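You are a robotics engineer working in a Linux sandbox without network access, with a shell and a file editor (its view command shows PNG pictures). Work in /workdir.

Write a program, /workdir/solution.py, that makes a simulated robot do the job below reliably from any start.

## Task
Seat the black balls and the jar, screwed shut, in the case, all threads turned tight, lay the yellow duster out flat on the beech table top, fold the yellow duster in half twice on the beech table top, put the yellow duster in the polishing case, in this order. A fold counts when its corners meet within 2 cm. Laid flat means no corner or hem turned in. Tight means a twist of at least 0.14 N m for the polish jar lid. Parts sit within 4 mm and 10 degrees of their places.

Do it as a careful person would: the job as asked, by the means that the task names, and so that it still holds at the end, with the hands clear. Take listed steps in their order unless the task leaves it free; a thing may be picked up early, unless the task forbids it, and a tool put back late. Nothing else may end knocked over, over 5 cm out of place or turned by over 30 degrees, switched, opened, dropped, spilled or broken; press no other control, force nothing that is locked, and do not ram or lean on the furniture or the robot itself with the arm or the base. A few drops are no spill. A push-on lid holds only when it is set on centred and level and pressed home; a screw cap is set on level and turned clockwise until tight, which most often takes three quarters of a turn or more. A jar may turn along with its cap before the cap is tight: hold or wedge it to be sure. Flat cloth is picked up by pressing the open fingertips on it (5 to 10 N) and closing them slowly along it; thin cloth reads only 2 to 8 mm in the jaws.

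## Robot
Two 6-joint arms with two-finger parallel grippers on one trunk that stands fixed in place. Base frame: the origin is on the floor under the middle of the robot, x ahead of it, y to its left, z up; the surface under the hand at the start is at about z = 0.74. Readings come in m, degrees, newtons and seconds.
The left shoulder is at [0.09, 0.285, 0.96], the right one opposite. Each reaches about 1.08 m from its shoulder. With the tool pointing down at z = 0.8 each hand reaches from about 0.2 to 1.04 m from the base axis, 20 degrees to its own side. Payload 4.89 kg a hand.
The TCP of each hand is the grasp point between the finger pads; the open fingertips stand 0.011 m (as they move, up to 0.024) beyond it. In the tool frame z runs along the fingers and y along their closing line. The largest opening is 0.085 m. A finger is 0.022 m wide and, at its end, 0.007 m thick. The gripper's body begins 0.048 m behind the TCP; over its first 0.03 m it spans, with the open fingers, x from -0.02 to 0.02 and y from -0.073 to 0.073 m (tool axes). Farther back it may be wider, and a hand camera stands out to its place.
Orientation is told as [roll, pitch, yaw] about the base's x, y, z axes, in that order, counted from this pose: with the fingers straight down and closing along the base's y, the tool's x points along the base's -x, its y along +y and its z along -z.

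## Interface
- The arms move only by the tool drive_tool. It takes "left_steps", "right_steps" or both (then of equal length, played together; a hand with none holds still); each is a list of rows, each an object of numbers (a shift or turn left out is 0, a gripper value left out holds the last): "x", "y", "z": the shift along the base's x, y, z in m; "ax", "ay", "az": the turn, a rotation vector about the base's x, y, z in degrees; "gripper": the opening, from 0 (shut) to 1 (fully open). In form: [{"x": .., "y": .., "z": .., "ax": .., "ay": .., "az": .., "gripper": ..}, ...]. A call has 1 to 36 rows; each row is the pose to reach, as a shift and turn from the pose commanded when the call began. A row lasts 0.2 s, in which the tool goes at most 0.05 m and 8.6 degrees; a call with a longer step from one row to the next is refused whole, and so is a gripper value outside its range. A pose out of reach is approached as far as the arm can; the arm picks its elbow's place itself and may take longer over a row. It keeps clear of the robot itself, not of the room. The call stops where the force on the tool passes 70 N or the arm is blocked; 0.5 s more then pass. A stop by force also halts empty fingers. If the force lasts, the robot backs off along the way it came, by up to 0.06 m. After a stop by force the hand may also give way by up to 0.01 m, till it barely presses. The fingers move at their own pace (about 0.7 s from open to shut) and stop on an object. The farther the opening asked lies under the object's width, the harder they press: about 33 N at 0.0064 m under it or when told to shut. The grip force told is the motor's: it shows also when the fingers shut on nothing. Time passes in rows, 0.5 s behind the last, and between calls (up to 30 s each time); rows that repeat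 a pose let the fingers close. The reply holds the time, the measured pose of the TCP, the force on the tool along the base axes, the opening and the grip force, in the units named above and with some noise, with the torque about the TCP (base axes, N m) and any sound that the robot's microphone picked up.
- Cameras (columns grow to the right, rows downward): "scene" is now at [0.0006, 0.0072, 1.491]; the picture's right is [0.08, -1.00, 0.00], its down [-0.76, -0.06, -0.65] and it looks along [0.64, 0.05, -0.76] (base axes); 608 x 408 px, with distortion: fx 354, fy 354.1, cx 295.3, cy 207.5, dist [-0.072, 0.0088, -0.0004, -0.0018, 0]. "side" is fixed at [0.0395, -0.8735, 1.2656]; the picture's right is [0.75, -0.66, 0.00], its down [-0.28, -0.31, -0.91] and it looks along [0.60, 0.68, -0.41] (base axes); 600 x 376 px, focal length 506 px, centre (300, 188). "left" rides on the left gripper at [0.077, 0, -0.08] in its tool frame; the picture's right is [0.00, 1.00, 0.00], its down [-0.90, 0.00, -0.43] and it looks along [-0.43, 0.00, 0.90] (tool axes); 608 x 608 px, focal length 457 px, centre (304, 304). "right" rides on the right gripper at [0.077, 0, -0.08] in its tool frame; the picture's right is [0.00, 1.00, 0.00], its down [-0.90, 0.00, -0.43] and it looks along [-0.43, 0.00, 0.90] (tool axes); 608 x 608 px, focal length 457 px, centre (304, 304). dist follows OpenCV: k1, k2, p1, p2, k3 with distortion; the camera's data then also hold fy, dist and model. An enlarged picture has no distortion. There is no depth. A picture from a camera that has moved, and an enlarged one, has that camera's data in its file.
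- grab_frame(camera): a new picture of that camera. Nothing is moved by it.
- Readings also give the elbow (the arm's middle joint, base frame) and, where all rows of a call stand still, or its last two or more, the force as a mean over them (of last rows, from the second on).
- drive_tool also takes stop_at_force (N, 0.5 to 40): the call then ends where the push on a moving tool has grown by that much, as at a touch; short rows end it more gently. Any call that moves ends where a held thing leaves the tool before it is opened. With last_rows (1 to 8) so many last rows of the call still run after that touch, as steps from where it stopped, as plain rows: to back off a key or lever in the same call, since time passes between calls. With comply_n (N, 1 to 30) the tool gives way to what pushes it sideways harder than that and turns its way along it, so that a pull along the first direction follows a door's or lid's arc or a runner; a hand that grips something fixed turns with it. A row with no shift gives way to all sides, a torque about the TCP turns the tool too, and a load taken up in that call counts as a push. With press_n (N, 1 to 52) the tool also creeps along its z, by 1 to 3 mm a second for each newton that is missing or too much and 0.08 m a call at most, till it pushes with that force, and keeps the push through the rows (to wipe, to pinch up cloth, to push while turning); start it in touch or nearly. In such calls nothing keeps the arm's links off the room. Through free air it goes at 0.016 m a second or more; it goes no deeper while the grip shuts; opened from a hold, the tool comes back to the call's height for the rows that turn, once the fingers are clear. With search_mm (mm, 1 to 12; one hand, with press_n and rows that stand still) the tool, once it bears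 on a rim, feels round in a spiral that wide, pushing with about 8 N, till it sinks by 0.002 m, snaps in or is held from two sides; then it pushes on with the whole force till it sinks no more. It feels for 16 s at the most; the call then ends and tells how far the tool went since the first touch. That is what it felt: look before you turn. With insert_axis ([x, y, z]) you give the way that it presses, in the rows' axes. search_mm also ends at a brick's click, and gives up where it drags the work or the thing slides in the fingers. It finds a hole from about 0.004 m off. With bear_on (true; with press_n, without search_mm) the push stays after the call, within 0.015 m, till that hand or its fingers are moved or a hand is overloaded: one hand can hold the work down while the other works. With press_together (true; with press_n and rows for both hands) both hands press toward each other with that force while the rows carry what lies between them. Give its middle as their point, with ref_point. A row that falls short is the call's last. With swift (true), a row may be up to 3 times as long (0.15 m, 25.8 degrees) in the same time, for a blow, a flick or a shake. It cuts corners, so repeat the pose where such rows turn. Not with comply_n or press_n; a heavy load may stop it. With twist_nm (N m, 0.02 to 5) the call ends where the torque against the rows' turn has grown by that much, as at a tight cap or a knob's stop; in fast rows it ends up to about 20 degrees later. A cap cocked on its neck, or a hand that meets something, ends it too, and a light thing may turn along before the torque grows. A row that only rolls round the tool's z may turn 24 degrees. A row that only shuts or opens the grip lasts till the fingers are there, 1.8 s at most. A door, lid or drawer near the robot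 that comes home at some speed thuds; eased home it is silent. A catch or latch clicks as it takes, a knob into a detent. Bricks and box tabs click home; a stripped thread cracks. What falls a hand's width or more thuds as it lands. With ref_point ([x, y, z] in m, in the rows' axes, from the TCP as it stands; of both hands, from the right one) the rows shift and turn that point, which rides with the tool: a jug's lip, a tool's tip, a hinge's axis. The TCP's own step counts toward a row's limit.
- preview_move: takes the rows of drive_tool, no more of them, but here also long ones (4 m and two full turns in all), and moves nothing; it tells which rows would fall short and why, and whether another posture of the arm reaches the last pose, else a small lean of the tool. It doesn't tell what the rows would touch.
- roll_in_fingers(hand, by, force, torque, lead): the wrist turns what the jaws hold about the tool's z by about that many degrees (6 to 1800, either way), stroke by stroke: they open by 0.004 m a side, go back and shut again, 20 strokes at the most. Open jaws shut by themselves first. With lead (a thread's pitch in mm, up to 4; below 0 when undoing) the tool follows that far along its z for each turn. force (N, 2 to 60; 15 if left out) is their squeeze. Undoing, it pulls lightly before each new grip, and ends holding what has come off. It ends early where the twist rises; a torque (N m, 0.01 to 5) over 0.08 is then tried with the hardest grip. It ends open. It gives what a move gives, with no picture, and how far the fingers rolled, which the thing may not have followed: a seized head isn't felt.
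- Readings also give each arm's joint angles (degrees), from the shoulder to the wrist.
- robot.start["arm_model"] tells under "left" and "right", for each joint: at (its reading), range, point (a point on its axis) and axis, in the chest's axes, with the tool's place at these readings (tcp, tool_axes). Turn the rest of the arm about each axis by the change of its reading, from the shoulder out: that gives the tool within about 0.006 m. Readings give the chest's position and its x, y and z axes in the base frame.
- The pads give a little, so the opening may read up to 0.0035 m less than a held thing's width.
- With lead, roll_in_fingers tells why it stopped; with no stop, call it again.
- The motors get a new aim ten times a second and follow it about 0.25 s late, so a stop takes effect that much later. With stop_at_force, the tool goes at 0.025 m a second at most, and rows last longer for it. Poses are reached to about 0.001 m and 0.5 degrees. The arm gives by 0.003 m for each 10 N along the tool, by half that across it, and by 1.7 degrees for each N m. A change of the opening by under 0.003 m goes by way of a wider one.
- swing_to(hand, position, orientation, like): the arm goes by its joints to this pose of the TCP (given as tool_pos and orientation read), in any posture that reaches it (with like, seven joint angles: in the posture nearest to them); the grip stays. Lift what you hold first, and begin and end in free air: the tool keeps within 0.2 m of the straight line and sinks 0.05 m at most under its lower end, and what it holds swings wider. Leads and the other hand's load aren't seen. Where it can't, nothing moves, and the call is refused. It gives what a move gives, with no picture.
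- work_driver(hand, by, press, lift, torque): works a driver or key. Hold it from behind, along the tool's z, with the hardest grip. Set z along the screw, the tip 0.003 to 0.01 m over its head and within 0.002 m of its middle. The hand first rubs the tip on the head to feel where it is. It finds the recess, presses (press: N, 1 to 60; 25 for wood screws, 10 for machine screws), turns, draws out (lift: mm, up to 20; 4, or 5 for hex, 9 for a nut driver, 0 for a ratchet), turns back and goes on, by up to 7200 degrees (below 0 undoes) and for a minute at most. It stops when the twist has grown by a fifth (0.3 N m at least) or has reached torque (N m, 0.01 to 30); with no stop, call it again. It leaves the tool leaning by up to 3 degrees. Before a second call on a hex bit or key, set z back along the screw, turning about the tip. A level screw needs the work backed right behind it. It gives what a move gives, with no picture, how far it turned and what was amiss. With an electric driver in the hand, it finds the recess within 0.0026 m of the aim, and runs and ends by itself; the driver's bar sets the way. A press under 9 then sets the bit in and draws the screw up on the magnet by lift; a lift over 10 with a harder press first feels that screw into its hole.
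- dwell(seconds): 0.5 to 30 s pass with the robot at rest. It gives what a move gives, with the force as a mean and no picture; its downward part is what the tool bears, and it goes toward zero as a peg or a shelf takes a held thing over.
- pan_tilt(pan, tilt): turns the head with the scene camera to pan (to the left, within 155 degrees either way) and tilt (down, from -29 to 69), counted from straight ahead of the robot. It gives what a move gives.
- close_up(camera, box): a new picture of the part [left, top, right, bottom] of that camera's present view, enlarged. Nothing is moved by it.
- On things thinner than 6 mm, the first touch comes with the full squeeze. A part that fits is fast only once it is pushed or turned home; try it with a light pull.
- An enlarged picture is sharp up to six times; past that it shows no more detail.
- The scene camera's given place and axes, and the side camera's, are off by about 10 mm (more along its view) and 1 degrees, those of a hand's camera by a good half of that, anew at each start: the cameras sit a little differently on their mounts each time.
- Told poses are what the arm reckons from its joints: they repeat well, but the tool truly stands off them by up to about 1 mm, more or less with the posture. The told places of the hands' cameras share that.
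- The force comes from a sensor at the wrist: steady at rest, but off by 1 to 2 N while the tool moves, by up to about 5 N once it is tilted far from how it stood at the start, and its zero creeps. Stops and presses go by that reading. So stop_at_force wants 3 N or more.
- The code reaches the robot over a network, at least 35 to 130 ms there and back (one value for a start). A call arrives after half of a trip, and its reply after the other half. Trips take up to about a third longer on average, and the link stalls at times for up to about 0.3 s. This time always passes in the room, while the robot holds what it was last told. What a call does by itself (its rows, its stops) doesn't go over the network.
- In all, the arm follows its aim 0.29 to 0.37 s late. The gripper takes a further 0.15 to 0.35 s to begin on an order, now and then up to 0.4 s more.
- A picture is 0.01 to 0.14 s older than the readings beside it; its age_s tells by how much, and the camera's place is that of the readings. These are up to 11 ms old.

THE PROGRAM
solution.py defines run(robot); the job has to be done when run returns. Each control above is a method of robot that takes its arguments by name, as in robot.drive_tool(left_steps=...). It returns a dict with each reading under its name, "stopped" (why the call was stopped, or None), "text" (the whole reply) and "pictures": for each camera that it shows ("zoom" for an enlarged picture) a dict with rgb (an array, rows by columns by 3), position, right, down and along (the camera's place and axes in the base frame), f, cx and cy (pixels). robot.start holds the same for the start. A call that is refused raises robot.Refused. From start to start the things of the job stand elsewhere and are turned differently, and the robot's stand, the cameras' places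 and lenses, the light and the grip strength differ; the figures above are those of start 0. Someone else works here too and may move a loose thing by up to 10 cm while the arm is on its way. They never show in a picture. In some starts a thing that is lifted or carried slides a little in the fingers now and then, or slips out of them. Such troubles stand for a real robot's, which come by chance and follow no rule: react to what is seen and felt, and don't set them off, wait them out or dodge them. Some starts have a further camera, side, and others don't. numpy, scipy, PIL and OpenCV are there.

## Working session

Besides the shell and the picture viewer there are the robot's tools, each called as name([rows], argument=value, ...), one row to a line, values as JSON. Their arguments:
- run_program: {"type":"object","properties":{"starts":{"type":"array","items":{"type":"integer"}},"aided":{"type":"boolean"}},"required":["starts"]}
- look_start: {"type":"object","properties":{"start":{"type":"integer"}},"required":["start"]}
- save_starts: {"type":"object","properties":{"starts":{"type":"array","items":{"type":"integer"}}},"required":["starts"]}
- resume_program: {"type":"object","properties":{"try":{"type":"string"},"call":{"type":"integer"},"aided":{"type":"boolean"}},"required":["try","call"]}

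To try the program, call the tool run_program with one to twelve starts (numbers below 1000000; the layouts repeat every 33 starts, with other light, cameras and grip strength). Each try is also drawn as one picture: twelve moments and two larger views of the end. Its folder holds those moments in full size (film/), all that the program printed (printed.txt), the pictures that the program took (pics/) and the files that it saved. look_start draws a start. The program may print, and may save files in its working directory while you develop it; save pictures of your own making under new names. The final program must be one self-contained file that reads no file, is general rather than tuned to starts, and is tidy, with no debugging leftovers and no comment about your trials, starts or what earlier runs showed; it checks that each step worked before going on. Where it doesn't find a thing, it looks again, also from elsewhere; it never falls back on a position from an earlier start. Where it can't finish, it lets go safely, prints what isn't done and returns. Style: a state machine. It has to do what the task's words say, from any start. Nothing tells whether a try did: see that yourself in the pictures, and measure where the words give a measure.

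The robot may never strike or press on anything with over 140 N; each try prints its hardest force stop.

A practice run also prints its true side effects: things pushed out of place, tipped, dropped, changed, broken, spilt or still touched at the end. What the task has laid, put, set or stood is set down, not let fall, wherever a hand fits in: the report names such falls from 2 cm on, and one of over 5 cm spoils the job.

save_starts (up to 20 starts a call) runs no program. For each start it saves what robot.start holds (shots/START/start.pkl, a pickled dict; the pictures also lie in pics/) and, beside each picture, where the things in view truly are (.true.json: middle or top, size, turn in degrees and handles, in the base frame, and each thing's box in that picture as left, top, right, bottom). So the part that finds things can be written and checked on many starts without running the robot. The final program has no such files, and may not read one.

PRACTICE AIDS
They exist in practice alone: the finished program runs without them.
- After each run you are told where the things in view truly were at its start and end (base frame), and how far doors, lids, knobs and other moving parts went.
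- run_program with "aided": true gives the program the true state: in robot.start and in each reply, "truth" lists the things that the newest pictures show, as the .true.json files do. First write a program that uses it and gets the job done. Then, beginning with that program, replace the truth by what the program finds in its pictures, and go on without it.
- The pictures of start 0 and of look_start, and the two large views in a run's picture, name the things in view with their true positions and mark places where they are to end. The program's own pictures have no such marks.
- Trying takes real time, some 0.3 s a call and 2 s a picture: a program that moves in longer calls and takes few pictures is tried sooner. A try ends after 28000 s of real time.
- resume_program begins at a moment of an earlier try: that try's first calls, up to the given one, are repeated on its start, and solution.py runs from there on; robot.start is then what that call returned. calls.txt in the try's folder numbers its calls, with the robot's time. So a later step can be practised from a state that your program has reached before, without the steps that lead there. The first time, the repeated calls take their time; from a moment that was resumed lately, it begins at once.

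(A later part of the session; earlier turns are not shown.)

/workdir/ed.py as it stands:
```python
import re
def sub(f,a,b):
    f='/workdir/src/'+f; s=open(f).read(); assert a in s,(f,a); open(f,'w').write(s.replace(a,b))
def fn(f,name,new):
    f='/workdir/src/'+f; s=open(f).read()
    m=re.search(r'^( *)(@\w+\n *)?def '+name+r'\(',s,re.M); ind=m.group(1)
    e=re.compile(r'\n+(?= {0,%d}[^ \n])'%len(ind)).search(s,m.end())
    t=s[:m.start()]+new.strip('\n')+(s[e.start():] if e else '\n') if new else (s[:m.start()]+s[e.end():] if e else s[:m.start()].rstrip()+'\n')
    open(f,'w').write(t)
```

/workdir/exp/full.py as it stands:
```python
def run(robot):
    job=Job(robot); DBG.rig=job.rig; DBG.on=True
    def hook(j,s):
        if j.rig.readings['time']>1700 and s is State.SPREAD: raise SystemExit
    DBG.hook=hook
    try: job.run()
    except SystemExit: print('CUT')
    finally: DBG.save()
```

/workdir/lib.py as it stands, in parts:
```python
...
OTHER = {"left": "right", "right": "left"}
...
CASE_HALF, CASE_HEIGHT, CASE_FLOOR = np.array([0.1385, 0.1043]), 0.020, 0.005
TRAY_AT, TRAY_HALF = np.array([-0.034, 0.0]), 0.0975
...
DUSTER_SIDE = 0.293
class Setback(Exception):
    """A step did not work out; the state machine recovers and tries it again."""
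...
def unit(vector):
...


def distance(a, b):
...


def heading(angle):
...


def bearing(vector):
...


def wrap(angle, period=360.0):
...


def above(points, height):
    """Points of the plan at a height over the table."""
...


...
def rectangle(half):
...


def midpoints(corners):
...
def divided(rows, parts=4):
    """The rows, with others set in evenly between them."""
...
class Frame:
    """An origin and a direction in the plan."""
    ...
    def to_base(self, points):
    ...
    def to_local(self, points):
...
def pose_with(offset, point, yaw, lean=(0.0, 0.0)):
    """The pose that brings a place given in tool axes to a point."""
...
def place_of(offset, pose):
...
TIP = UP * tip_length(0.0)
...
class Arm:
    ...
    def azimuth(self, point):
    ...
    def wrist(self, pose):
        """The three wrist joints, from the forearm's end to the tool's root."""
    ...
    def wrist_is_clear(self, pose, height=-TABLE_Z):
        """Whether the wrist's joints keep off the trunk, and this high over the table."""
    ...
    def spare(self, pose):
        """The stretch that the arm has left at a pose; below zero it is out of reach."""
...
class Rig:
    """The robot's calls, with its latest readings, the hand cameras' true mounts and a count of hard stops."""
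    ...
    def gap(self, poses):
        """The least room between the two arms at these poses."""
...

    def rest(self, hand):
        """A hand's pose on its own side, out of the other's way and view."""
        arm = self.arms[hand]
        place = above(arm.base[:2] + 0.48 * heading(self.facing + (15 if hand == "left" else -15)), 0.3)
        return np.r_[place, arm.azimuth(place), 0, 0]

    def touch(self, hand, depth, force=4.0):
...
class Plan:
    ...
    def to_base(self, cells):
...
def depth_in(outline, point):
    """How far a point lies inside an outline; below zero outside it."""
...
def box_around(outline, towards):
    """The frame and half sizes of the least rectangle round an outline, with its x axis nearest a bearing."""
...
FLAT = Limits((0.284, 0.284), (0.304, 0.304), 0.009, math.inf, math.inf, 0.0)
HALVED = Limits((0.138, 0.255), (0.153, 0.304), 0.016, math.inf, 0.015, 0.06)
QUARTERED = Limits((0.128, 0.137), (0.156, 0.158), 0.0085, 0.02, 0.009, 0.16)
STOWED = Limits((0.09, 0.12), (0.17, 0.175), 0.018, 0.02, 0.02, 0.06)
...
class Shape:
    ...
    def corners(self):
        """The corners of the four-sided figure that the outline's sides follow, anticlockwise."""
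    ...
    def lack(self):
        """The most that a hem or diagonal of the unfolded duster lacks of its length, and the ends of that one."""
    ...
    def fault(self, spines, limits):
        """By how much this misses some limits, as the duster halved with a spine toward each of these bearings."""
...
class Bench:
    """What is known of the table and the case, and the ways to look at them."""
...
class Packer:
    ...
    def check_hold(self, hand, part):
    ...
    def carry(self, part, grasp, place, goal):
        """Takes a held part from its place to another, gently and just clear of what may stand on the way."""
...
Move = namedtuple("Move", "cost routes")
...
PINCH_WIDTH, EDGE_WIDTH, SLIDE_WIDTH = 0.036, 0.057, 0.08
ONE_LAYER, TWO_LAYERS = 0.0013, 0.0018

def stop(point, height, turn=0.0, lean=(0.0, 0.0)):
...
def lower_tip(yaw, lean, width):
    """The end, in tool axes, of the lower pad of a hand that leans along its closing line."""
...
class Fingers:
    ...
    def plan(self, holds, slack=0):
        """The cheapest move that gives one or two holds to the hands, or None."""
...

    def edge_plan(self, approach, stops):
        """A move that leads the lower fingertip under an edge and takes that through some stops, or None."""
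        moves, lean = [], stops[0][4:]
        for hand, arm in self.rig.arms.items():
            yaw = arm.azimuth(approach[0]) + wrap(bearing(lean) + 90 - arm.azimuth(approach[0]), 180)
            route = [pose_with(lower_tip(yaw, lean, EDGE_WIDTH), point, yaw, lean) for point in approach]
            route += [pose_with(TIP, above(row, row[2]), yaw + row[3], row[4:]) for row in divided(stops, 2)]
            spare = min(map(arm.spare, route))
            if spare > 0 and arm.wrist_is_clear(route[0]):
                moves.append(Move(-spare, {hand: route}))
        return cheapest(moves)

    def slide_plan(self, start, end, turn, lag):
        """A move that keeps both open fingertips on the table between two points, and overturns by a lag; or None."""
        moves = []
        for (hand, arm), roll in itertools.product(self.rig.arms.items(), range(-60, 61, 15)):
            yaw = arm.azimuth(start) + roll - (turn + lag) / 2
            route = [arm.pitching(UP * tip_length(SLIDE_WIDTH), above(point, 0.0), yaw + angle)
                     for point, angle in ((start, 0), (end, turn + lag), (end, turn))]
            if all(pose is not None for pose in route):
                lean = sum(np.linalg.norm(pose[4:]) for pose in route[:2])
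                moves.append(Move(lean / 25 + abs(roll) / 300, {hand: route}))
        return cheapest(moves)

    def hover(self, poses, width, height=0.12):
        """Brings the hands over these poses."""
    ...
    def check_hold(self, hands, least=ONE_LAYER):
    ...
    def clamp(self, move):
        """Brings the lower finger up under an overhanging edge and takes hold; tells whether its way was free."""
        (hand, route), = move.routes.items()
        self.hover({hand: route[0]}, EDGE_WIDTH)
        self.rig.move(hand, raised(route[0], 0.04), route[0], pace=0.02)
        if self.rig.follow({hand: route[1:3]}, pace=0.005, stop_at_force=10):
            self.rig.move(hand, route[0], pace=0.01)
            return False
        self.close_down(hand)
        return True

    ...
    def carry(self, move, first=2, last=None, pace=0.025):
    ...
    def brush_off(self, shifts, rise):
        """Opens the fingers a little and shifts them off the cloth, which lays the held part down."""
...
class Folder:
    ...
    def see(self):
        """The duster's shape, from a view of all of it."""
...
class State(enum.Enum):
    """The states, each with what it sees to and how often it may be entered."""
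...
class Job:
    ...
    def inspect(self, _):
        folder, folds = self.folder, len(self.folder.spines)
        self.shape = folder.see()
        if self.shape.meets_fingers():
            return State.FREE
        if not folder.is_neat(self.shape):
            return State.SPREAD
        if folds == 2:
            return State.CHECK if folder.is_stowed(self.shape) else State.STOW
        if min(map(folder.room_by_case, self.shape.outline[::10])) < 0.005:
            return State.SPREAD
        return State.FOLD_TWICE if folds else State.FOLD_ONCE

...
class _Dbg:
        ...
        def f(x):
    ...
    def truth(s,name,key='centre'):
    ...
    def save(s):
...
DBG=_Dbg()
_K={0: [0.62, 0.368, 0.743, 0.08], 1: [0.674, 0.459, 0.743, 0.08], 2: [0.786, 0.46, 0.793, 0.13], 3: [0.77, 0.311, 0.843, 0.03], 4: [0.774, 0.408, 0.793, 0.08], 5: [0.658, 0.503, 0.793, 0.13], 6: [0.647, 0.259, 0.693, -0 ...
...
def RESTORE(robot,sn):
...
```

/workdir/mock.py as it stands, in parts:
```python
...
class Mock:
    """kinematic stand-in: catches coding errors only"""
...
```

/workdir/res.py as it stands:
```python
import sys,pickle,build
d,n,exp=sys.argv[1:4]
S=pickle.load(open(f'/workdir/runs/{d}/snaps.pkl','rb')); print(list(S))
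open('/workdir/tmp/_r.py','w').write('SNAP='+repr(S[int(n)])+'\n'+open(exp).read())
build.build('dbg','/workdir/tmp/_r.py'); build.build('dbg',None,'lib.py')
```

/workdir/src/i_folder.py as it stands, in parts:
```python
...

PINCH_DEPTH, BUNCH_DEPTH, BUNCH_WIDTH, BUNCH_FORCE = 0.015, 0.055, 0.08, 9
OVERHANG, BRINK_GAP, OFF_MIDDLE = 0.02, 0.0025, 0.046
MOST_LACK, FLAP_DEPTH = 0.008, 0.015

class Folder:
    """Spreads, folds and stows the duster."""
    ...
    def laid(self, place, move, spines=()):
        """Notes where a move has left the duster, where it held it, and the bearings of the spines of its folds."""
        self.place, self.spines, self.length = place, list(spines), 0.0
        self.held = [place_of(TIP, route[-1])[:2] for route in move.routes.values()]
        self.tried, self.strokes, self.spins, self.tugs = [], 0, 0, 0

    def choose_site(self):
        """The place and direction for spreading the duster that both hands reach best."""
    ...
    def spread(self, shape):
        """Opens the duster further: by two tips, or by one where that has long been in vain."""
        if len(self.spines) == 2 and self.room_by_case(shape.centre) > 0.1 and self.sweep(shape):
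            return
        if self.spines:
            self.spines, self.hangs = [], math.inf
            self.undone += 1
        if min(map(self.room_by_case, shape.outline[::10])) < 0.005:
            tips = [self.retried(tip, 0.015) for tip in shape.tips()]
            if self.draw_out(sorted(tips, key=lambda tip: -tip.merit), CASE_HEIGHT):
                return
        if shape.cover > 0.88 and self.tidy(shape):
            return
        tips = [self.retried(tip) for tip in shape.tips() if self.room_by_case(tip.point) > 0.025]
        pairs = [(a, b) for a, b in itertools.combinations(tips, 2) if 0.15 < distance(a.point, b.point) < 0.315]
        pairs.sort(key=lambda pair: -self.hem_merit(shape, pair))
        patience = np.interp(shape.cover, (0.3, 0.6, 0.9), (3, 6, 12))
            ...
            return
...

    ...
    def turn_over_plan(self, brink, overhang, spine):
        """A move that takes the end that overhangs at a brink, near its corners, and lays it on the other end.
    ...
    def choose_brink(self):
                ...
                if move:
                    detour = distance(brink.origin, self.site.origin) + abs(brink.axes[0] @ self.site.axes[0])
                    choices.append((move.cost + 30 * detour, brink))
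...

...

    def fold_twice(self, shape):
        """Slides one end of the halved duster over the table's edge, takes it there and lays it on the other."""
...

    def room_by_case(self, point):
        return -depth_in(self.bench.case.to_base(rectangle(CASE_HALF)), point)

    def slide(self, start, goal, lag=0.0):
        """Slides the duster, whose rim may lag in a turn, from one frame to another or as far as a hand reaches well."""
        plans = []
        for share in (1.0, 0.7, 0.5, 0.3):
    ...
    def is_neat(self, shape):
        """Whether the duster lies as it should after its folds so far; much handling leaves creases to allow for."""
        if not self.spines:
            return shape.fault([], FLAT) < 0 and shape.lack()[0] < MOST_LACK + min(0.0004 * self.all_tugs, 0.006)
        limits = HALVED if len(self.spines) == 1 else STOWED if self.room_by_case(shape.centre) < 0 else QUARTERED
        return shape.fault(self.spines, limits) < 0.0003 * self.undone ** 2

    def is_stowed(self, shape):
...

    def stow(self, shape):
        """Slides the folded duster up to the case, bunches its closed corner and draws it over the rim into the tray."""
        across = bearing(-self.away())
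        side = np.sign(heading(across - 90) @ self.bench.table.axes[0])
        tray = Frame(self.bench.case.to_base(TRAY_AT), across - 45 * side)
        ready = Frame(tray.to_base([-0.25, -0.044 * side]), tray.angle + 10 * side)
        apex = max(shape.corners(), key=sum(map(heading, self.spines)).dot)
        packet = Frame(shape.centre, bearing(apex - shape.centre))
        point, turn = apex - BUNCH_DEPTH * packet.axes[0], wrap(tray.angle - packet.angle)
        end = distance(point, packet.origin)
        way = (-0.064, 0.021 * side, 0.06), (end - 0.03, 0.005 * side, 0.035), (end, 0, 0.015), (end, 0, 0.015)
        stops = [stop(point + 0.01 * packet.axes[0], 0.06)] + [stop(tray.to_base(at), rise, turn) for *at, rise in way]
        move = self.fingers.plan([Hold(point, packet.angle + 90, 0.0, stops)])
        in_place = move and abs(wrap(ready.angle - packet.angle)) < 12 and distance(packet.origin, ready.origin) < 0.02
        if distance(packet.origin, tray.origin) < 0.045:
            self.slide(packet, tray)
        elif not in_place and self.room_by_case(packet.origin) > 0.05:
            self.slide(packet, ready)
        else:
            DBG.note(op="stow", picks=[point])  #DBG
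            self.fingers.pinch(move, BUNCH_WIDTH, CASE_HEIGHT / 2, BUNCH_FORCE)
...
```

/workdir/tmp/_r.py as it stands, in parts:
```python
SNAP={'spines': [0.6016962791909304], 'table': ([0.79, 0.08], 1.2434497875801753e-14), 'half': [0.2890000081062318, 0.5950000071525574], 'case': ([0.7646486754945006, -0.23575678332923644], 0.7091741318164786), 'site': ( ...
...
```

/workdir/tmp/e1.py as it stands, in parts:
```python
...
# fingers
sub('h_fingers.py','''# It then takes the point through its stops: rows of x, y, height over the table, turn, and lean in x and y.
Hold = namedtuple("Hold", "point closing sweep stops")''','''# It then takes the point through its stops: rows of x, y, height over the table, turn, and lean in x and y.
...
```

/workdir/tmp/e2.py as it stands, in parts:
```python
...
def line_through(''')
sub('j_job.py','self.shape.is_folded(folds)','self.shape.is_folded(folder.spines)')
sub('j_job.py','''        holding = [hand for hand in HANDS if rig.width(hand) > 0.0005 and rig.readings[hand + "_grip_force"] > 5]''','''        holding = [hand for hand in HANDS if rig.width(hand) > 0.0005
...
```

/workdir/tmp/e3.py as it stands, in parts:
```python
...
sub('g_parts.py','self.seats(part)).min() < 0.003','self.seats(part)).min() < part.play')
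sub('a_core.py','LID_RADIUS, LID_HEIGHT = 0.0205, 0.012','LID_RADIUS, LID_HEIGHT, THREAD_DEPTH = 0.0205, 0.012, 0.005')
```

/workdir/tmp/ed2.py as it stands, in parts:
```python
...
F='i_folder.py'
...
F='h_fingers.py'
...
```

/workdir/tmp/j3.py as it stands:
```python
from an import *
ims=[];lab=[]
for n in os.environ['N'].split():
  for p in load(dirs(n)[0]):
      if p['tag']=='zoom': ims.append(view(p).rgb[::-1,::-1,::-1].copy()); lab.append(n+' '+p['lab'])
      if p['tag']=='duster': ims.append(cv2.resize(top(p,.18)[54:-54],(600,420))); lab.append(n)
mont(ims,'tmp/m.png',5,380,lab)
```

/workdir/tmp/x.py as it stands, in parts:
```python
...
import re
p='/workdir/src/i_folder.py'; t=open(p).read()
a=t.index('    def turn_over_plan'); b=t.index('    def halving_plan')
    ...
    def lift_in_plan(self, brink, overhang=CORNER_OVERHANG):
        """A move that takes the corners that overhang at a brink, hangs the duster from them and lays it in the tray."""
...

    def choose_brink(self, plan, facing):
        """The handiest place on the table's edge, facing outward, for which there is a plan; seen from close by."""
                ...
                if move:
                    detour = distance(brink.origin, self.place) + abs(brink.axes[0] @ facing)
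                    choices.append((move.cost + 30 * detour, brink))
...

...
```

```bash
cd /workdir && cat >> tmp/x.py <<'E'
t=open(p).read()
a=t.index('    def fold_twice'); b=t.index('    def room_by_case')
t=t[:a]+'''    def take_at_brink(self, plan, end, wanted, thickness):
        """Slides an end of the duster this far over the brink or, if it lies so, takes it and returns the move on."""
        brink, overhang = self.brink, self.brink.to_local(end.origin)[0]
        ready = abs(wrap(end.angle - brink.angle)) < 6 and abs(overhang - wanted) < 0.004
        move = ready and plan(Frame(end.to_base([-overhang, 0]), end.angle), overhang)
        if not move:
            self.slide(Frame(end.to_base([-0.1, 0]), end.angle), Frame(brink.to_base([wanted - 0.1, 0]), brink.angle))
            return None
        DBG.note(op=("fold2", "stow")[len(self.spines) - 1], picks=[end.to_base([-self.length, 0]), end.origin])  #DBG
        self.tried.append(end.origin)
        if not self.fingers.clamp(move):
            self.brink = Frame(brink.to_base([0.002, 0]), brink.angle)
            raise Setback("the lower finger met the table's edge")
        self.fingers.check_hold(move.routes, thickness if len(self.tried) < 3 else ONE_LAYER)
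        return move

    def fold_twice(self, shape):
        """Slides one end of the halved duster over the table's edge, takes it there and lays it on the other."""
        middles = midpoints(shape.corners())
        ends = max(middles[::2], middles[1::2], key=lambda pair: distance(*pair))
        self.length = max(self.length, distance(*ends))
        self.brink = self.brink or self.choose_brink(self.turn_over_plan)
        inner, outer = sorted(ends, key=self.brink.axes[0].dot)
        way = unit(outer - inner)
        end = Frame(inner + self.length * way, bearing(way))
        move = self.take_at_brink(self.turn_over_plan, end, OVERHANG, TWO_LAYERS)
        if move:
            self.fingers.carry(move, first=3, pace=0.02)
            self.laid(inner + DUSTER_SIDE / 4 * way, move, [*self.spines, end.angle])
            DBG.pic(next(iter(move.routes)), "laid")  #DBG
            self.fingers.brush_off(dict.fromkeys(move.routes, -0.03 * way), 0.015)

'''+t[b:]
a=t.index('    def stow(')
t=t[:a]+'''    def stow(self, shape):
        """Takes the folded duster by its four corners at the table's edge and lays it in the tray, or centres it there."""
        tray = Frame(self.bench.case.to_base(TRAY_AT), self.bench.case.angle)
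        if self.meets_case(shape):
            self.slide(box_around(shape.outline, tray.angle)[0], tray)
            return
        self.brink = self.brink or self.choose_brink(self.lift_in_plan)
        corner = min(shape.corners(), key=sum(map(heading, self.spines)).dot)
        end = Frame(corner, bearing(corner - shape.centre))
        move = self.take_at_brink(self.lift_in_plan, end, CORNER_OVERHANG, FOUR_LAYERS)
        if move:
            (hand, route), = move.routes.items()
            turn = route[-1][3] - route[0][3]
            self.fingers.carry(move, first=3, last=8, pace=0.02)
            self.fingers.carry(move, first=8, last=10, pace=0.02)
            self.fingers.carry(move, first=10, pace=0.012)
            self.laid(tray.origin, move, [spine + turn for spine in self.spines])
            DBG.pic(hand, "laid")  #DBG
            self.fingers.brush_off({hand: 0.032 * heading(end.angle + turn)}, 0.016)
'''
open(p,'w').write(t)
sub('i_folder.py','def choose_brink(self, plan, facing):','def choose_brink(self, plan):')
sub('i_folder.py','abs(brink.axes[0] @ facing)','abs(brink.axes[0] @ self.site.axes[0])')
sub('i_folder.py','self.place, self.spines, self.length = place, list(spines), 0.0','self.place, self.spines, self.length, self.brink = place, list(spines), 0.0, None')
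sub('i_folder.py','''PINCH_DEPTH, BUNCH_DEPTH, BUNCH_WIDTH, BUNCH_FORCE = 0.015, 0.055, 0.08, 9
OVERHANG, BRINK_GAP, OFF_MIDDLE = 0.02, 0.0025, 0.046
''','''PINCH_DEPTH, OFF_MIDDLE, QUARTER_REACH = 0.015, 0.046, 0.105
OVERHANG, CORNER_OVERHANG, BRINK_GAP = 0.02, 0.028, 0.0025
''')
sub('i_folder.py','''        return -depth_in(self.bench.case.to_base(rectangle(CASE_HALF)), point)
''','''        return -depth_in(self.bench.case.to_base(rectangle(CASE_HALF)), point)

    def meets_case(self, shape):
        return min(map(self.room_by_case, shape.outline[::10])) < 0.005
''')
sub('i_folder.py','''        if min(map(self.room_by_case, shape.outline[::10])) < 0.005:
''','''        if self.meets_case(shape):
''')
sub('i_folder.py','''        if not self.spines:
            return shape.fault([], FLAT) < 0 and shape.lack()[0] < MOST_LACK + min(0.0004 * self.all_tugs, 0.006)
        limits = HALVED if len(self.spines) == 1 else STOWED if self.room_by_case(shape.centre) < 0 else QUARTERED
        return shape.fault(self.spines, limits) < 0.0003 * self.undone ** 2
''','''        folds, allowance = len(self.spines), 0.0003 * self.undone ** 2
        if self.meets_case(shape):
            centred = distance(self.bench.case.to_local(shape.centre), TRAY_AT) < 0.045
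            return folds == 2 and centred and shape.fault(self.spines, STOWED) < allowance
        if folds:
            return shape.fault(self.spines, HALVED if folds == 1 else QUARTERED) < allowance
        return shape.fault([], FLAT) < 0 and shape.lack()[0] < MOST_LACK + min(0.0004 * self.all_tugs, 0.006)
''')
sub('j_job.py','''        if min(map(folder.room_by_case, self.shape.outline[::10])) < 0.005:
            return State.SPREAD
''','')
p='/workdir/src/h_fingers.py'; t=open(p).read()
a=t.index('    def edge_plan'); b=t.index('    def slide_plan')
t=t[:a]+'''    def edge_plan(self, start, out, stops):
        """A move that leads the lower fingertip under cloth that hangs out at a point, then through some stops."""
        approach = [above(start + gap * out, height) for gap, height in ((0.04, -0.037), (0, -0.035), (0, 0.002))]
        for slope, (hand, arm) in itertools.product((70, 63, 56, 49), self.rig.arms.items()):
            yaw, lean = arm.azimuth(start) + wrap(bearing(out) + 90 - arm.azimuth(start), 180), -slope * out
            route = [pose_with(lower_tip(yaw, lean, EDGE_WIDTH), point, yaw, lean) for point in approach]
            if arm.spare(route[1]) > 0 and arm.wrist_is_clear(route[0]):
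                route += [pose_with(TIP, above(row, row[2]), yaw + row[3], row[4:])
                          for row in divided([stop(start, CLAMP_HEIGHT, lean=lean), *stops], 2)]
                if all(arm.spare(pose) > 0 for pose in route[::-1]):
                    return Move(-slope, {hand: route})
        return None

'''+t[b:]
open(p,'w').write(t)
sub('h_fingers.py','ONE_LAYER, TWO_LAYERS = 0.0013, 0.0018','ONE_LAYER, TWO_LAYERS, FOUR_LAYERS = 0.0013, 0.0018, 0.0018\nCLAMP_HEIGHT = 0.009')
sub('h_fingers.py','''        self.hover({hand: route[0]}, EDGE_WIDTH)
''','''        self.hover({hand: route[0], OTHER[hand]: self.rig.refuge(OTHER[hand], route)}, EDGE_WIDTH)
''')
sub('a_core.py','''    def rest(self, hand):''','''    def rest(self, hand, aside=15):''')
sub('a_core.py','''(15 if hand == "left" else -15)), 0.3)
        return np.r_[place, arm.azimuth(place), 0, 0]
''','''(aside if hand == "left" else -aside)), 0.3)
        return np.r_[place, arm.azimuth(place), 0, 0]

    def refuge(self, hand, route):
        """A pose of rest as far aside as the other hand's route asks."""
        for aside in range(15, 56, 10):
            rest = self.rest(hand, aside)
            if all(self.gap({hand: rest, OTHER[hand]: pose}) > 0.07 for pose in divided(route, 2)):
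                break
        return rest
''')
E
python3 - < tmp/x.py; python3 build.py dbg exp/full.py; cat > tmp/j4.py <<'E'
from an import *
from mock import Mock
import lib,time
seen=set()
for s in range(33):
    k=lib._K[s]; ang=-45*(s==10); tb=Frame(k[2:],ang); cs=tb.to_base([-.03,-.315])
    if tuple(k[2:]) in seen: continue
    seen.add(tuple(k[2:]))
    rig=Rig(Mock(s));b=Bench(rig);f=Folder(b);b.table=tb;b.half=np.array([.287,.595]);b.case=Frame(cs,ang);rig.facing=ang
    b.see_edge=lambda x:Frame(x.to_base([.005,0]),x.angle); f.site=f.choose_site(); f.place=f.site.origin; f.spines=[f.site.angle]; f.length=.295; o=[s,k[2:]]
    br=f.choose_brink(f.turn_over_plan); m=f.turn_over_plan(br); o+=[tb.to_local(br.origin).round(2),m and (list(m.routes)[0],m.cost),'|']
    f.place=br.to_base([-.2,0]); t=time.time()
    try:
        br=f.choose_brink(f.lift_in_plan); m=f.lift_in_plan(br); (h,R),=m.routes.items(); r=rig.refuge(OTHER[h],R)
        o+=[tb.to_local(br.origin).round(2),h,m.cost,'turn',round(R[-1][3]-R[0][3]),'spare',[round(1000*rig.arms[h].spare(p)) for p in R[1::2]],'aside',round(bearing(r[:2]-rig.arms[OTHER[h]].base[:2])-ang),'gap %.2f'%min(rig.gap({h:p,OTHER[h]:r}) for p in divided(R,4)),'trunk %.2f'%min(math.hypot(*j[:2]) for p in R for j in rig.arms[h].wrist(p))]
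    except (Setback,AttributeError) as e: o.append(e)
    print(*o,'%.1fs'%(time.time()-t))
E
python3 - < tmp/j4.py
```

```text
0 [0.743, 0.08] [-0.1  0.6] ('left', -70) | [-0.1  0.6] left -79.0 turn 45 spare [93, 84, 144, 181, 104, 114, 190, 240, 259] aside -15 gap 0.19 trunk 0.42 0.7s
2 [0.793, 0.13] [-0.1  0.6] ('left', -70) | [-0.12  0.6 ] left -79.0 turn 45 spare [36, 28, 88, 131, 104, 113, 189, 240, 259] aside -15 gap 0.26 trunk 0.47 0.7s
3 [0.843, 0.03] [-0.1  0.6] ('left', -70) | [-0.29  0.32] right -79.0 turn -45 spare [38, 49, 72, 16, 223, 232, 268, 281, 284] aside 25 gap 0.13 trunk 0.38 1.0s
4 [0.793, 0.08] [-0.1  0.6] ('left', -70) | [-0.1  0.6] left -79.0 turn 45 spare [55, 47, 105, 142, 69, 78, 154, 205, 225] aside -15 gap 0.21 trunk 0.47 0.9s
6 [0.693, -0.02] [-0.1  0.6] ('left', -70) | [-0.1  0.6] left -79.0 turn 45 spare [197, 189, 245, 269, 58, 67, 141, 191, 210] aside -15 gap 0.09 trunk 0.39 0.8s
7 [0.743, 0.03] [-0.1  0.6] ('left', -70) | [-0.1  0.6] left -79.0 turn 45 spare [126, 118, 175, 206, 67, 76, 151, 202, 221] aside -15 gap 0.15 trunk 0.43 0.7s
10 [0.688, -0.504] [-0.29  0.2 ] ('right', -63) | [-0.29  0.2 ] right -79.0 turn -45 spare [293, 302, 331, 295, 506, 520, 553, 552, 548] aside 15 gap 0.11 trunk 0.35 0.8s
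12 [0.793, 0.03] [-0.1  0.6] ('left', -70) | [-0.1  0.6] left -79.0 turn 45 spare [87, 79, 135, 166, 33, 42, 118, 169, 189] aside -15 gap 0.17 trunk 0.47 0.8s
13 [0.893, -0.12] [-0.1  0.6] ('left', -70) | [-0.29  0.4 ] right -79.0 turn -45 spare [77, 88, 112, 47, 203, 212, 260, 283, 291] aside 15 gap 0.14 trunk 0.37 0.9s
14 [0.843, 0.08] [-0.1  0.6] ('left', -70) | [-0.12  0.6 ] left -79.0 turn 45 spare [32, 24, 81, 118, 33, 42, 118, 169, 189] aside -15 gap 0.24 trunk 0.52 0.7s
15 [0.793, -0.02] [-0.1  0.6] ('left', -70) | [-0.29  0.4 ] right -79.0 turn -45 spare [30, 40, 63, 13, 285, 294, 333, 346, 350] aside 25 gap 0.10 trunk 0.37 0.8s
16 [0.743, -0.07] [-0.1  0.6] ('left', -70) | [-0.29  0.44] right -79.0 turn -45 spare [56, 66, 90, 43, 345, 355, 398, 412, 414] aside 25 gap 0.12 trunk 0.33 0.6s
17 [0.643, 0.03] [-0.1  0.6] ('left', -70) | [-0.1  0.6] left -79.0 turn 45 spare [201, 192, 252, 283, 128, 138, 212, 261, 279] aside -15 gap 0.13 trunk 0.33 0.5s
20 [0.893, 0.13] [-0.16  0.6 ] ('left', -63) | [-0.18  0.6 ] left -72.0 turn 45 spare [31, 20, 57, 100, 27, 36, 111, 162, 182] aside -15 gap 0.31 trunk 0.57 0.6s
21 [0.693, 0.08] [-0.1  0.6] ('left', -70) | [-0.1  0.6] left -79.0 turn 45 spare [129, 120, 181, 219, 138, 147, 223, 272, 291] aside -15 gap 0.18 trunk 0.37 0.8s
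23 [0.743, 0.18] [-0.1  0.6] ('left', -70) | [-0.12  0.6 ] left -79.0 turn 45 spare [35, 26, 89, 139, 175, 185, 262, 311, 330] aside -15 gap 0.29 trunk 0.43 0.9s
25 [0.893, -0.02] [-0.1  0.6] ('left', -70) | [-0.29  0.34] right -79.0 turn -45 spare [43, 54, 76, 15, 188, 197, 237, 255, 260] aside 15 gap 0.10 trunk 0.40 1.1s
27 [0.743, 0.13] [-0.1  0.6] ('left', -70) | [-0.1  0.6] left -79.0 turn 45 spare [58, 49, 110, 153, 141, 150, 226, 276, 295] aside -15 gap 0.24 trunk 0.42 0.9s
31 [0.943, 0.13] [-0.18  0.6 ] ('left', -63) | [-0.29  0.16] right -79.0 turn -45 spare [45, 57, 77, 10, 96, 104, 134, 146, 148] aside 15 gap 0.14 trunk 0.42 0.7s
```

```bash
cd /workdir && cat > exp/e35.py <<'E'
def run(robot):
    rig,b,f=RESTORE(robot,SNAP); F=f.fingers; f.length=.296; c=F.carry
    def carry(move,first=2,last=None,**k):
        if len(f.spines)<2: return c(move,first,last,**k)
        (hand,R),=move.routes.items()
        for a in range(first,last or len(R)):
            rig.move(hand,R[a],**k)
            if a in(7,9,11,12,13,14,15,17): DBG.zoom(place_of(TIP,R[a])[:2] if a<8 else b.case.to_base(TRAY_AT+(.05,0)),half=.22 if a<13 else .16,lab=str(a))
    F.carry=carry
    try:
        for i in range(7):
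            s=f.see(); ok=f.is_neat(s); K=np.array(DBG.truth('yellow duster')[0]['own_corners'])
            print(ok,'gap',round(1000*cdist(K,K).max()),K[:,2],[np.round(DBG.seen.get(k,0),3) for k in('sides','step','dent')])
            if not ok or len(f.spines)==2 and f.is_stowed(s): break
            p=DBG.seen; (f.fold_twice if len(f.spines)==1 else f.stow)(s); print(p.get('op'),p.get('widths'))
    finally: DBG.save()
E
python3 res.py 069_start301 311 exp/e35.py >/dev/null; sed -i 's/view(p).rgb\[::-1,::-1,::-1\]/view(p).rgb[...,::-1]/; s/tmp\/m.png.,5,380/tmp\/m.png'"'"',6,320/' tmp/j3.py
```

```text
(no output)
```

resume_program(try="069_start301", call=311, aided=true)

```text
start 301: the program ran to its end; ended at 731 s after 43 calls; force stops 0; side effects: none; picture: runs/075_start301/film.png
truly, at the start (base frame, m): polish jar middle [0.599, -0.414, 0.763], turned -132.0 degrees; black ball middle [0.524, -0.088, 0.746], turned 78.0 degrees; black ball middle [0.668, -0.42, 0.746], turned 67.0 degrees; polish jar lid middle [0.566, -0.218, 0.746], turned -69.0 degrees; yellow duster middle [0.774, 0.408, 0.76], its own corners [[0.772, 0.415, 0.741], [0.726, 0.313, 0.741], [0.751, 0.429, 0.785], [0.846, 0.536, 0.741]], 23% lying open; beech table top top [0.793, 0.08, 0.74], turned 90.0 degrees; polishing case top [0.729, -0.235, 0.745], turned -90.0 degrees; polishing case middle [0.763, -0.235, 0.75], turned -90.0 degrees; ball rest middle [0.567, -0.318, 0.744], turned 0.0 degrees
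truly, at the end (base frame, m): polish jar middle [0.856, -0.235, 0.767], turned -91.0 degrees; black ball middle [0.856, -0.304, 0.762], turned 66.0 degrees; polish jar lid middle [0.856, -0.235, 0.788], turned -148.0 degrees; yellow duster middle [0.691, 0.612, 0.743], its own corners [[0.689, 0.708, 0.738], [0.69, 0.708, 0.733], [0.69, 0.71, 0.739], [0.692, 0.707, 0.738]], 27% lying open; beech table top top [0.793, 0.08, 0.74], turned 90.0 degrees; polishing case top [0.73, -0.235, 0.745], turned -90.0 degrees; ball rest middle [0.567, -0.318, 0.744], turned 0.0 degrees; light switch rocker middle [1.083, 0.55, 1.143], turned to 7.0 degrees (shut -7.0, open 7.0)
truly, parts that move: light switch rocker turns from -7 (shut) to 7 (open) degrees: 7 at the start, 7 to 7 on the way, 7 at the end
True gap 295 [0.751 0.742 0.733 0.742] [array([0.145, 0.148, 0.291, 0.294]), np.float64(0.0), np.float64(0.005)]
fold2 [[0.002]]
True gap 4 [0.743 0.741 0.744 0.743] [array([0.145, 0.147, 0.148, 0.152]), np.float64(0.008), np.float64(0.0)]
slide None
False gap 6 [0.738 0.733 0.739 0.738] [array([0.147, 0.147, 0.148, 0.151]), np.float64(0.01), np.float64(0.002)]
```

```bash
cd /workdir && N=75 python3 - < tmp/j3.py
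```

```text
(no output)
```

View /workdir/tmp/m.png

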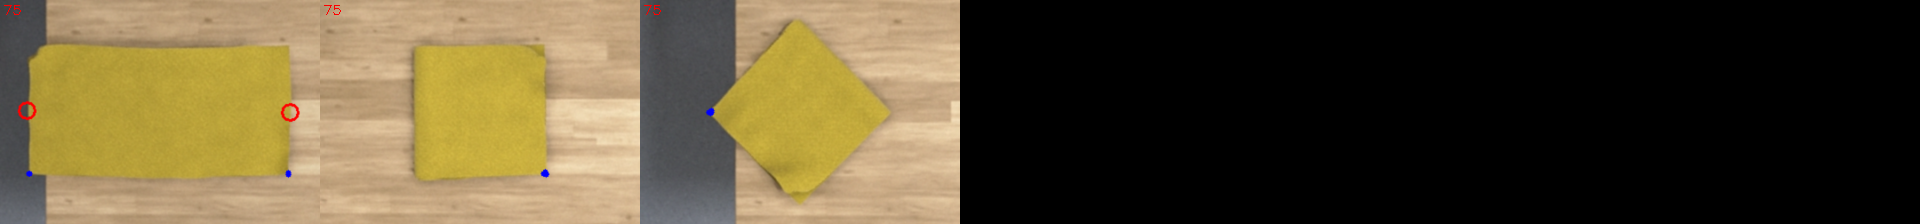

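```bash
cd /workdir && cat > tmp/x.py <<'E'
from ed import sub
sub('i_folder.py','''        """Whether the duster lies as it should after its folds so far; much handling leaves creases to allow for."""
        folds, allowance = len(self.spines), 0.0003 * self.undone ** 2
''','''        """Whether the duster lies as it should after its folds so far.

        It allows for the creases that much handling leaves, and for the droop of an end that was slid over the brink.
        """
        folds, allowance = len(self.spines), 0.0003 * self.undone ** 2 + 0.004 * bool(self.brink)
''')
E
python3 - < tmp/x.py; python3 res.py 069_start301 311 exp/e35.py >/dev/null
```

```text
(no output)
```

resume_program(try="069_start301", call=311, aided=true)

```text
start 301: the program ran to its end; ended at 787 s after 81 calls; force stops 0; side effects: none; picture: runs/076_start301/film.png
truly, at the start (base frame, m): polish jar middle [0.599, -0.414, 0.763], turned -132.0 degrees; black ball middle [0.524, -0.088, 0.746], turned 78.0 degrees; black ball middle [0.668, -0.42, 0.746], turned 67.0 degrees; polish jar lid middle [0.566, -0.218, 0.746], turned -69.0 degrees; yellow duster middle [0.774, 0.408, 0.76], its own corners [[0.772, 0.415, 0.741], [0.726, 0.313, 0.741], [0.751, 0.429, 0.785], [0.846, 0.536, 0.741]], 23% lying open; beech table top top [0.793, 0.08, 0.74], turned 90.0 degrees; polishing case top [0.729, -0.235, 0.745], turned -90.0 degrees; polishing case middle [0.763, -0.235, 0.75], turned -90.0 degrees; ball rest middle [0.567, -0.318, 0.744], turned 0.0 degrees
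truly, at the end (base frame, m): polish jar middle [0.849, -0.23, 0.767], turned -92.0 degrees; black ball middle [0.848, -0.301, 0.762], turned 66.0 degrees; black ball middle [0.849, -0.16, 0.762], turned 80.0 degrees; polish jar lid middle [0.849, -0.23, 0.788], turned -148.0 degrees; yellow duster middle [0.717, -0.226, 0.748], its own corners [[0.649, -0.157, 0.748], [0.648, -0.154, 0.746], [0.65, -0.153, 0.749], [0.652, -0.154, 0.748]], 25% lying open; beech table top top [0.793, 0.08, 0.74], turned 90.0 degrees; polishing case top [0.723, -0.229, 0.745], turned -91.0 degrees; polishing case middle [0.757, -0.23, 0.75], turned -91.0 degrees
truly, parts that move: light switch rocker turns from -7 (shut) to 7 (open) degrees: 7 at the start, 7 to 7 on the way, 7 at the end
True gap 295 [0.751 0.742 0.733 0.742] [array([0.145, 0.148, 0.291, 0.295]), np.float64(0.0), np.float64(0.005)]
fold2 [[0.002]]
True gap 4 [0.742 0.741 0.744 0.743] [array([0.145, 0.148, 0.149, 0.152]), np.float64(0.009), np.float64(-0.0)]
slide None
True gap 7 [0.737 0.732 0.739 0.738] [array([0.146, 0.148, 0.148, 0.152]), np.float64(0.011), np.float64(0.001)]
stow [[0.0033]]
True gap 4 [0.748 0.746 0.749 0.748] [array([0.147, 0.148, 0.149, 0.152]), np.float64(0.0), np.float64(0.001)]
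```

```bash
cd /workdir && N=76 python3 - < tmp/j3.py
```

```text
(no output)
```

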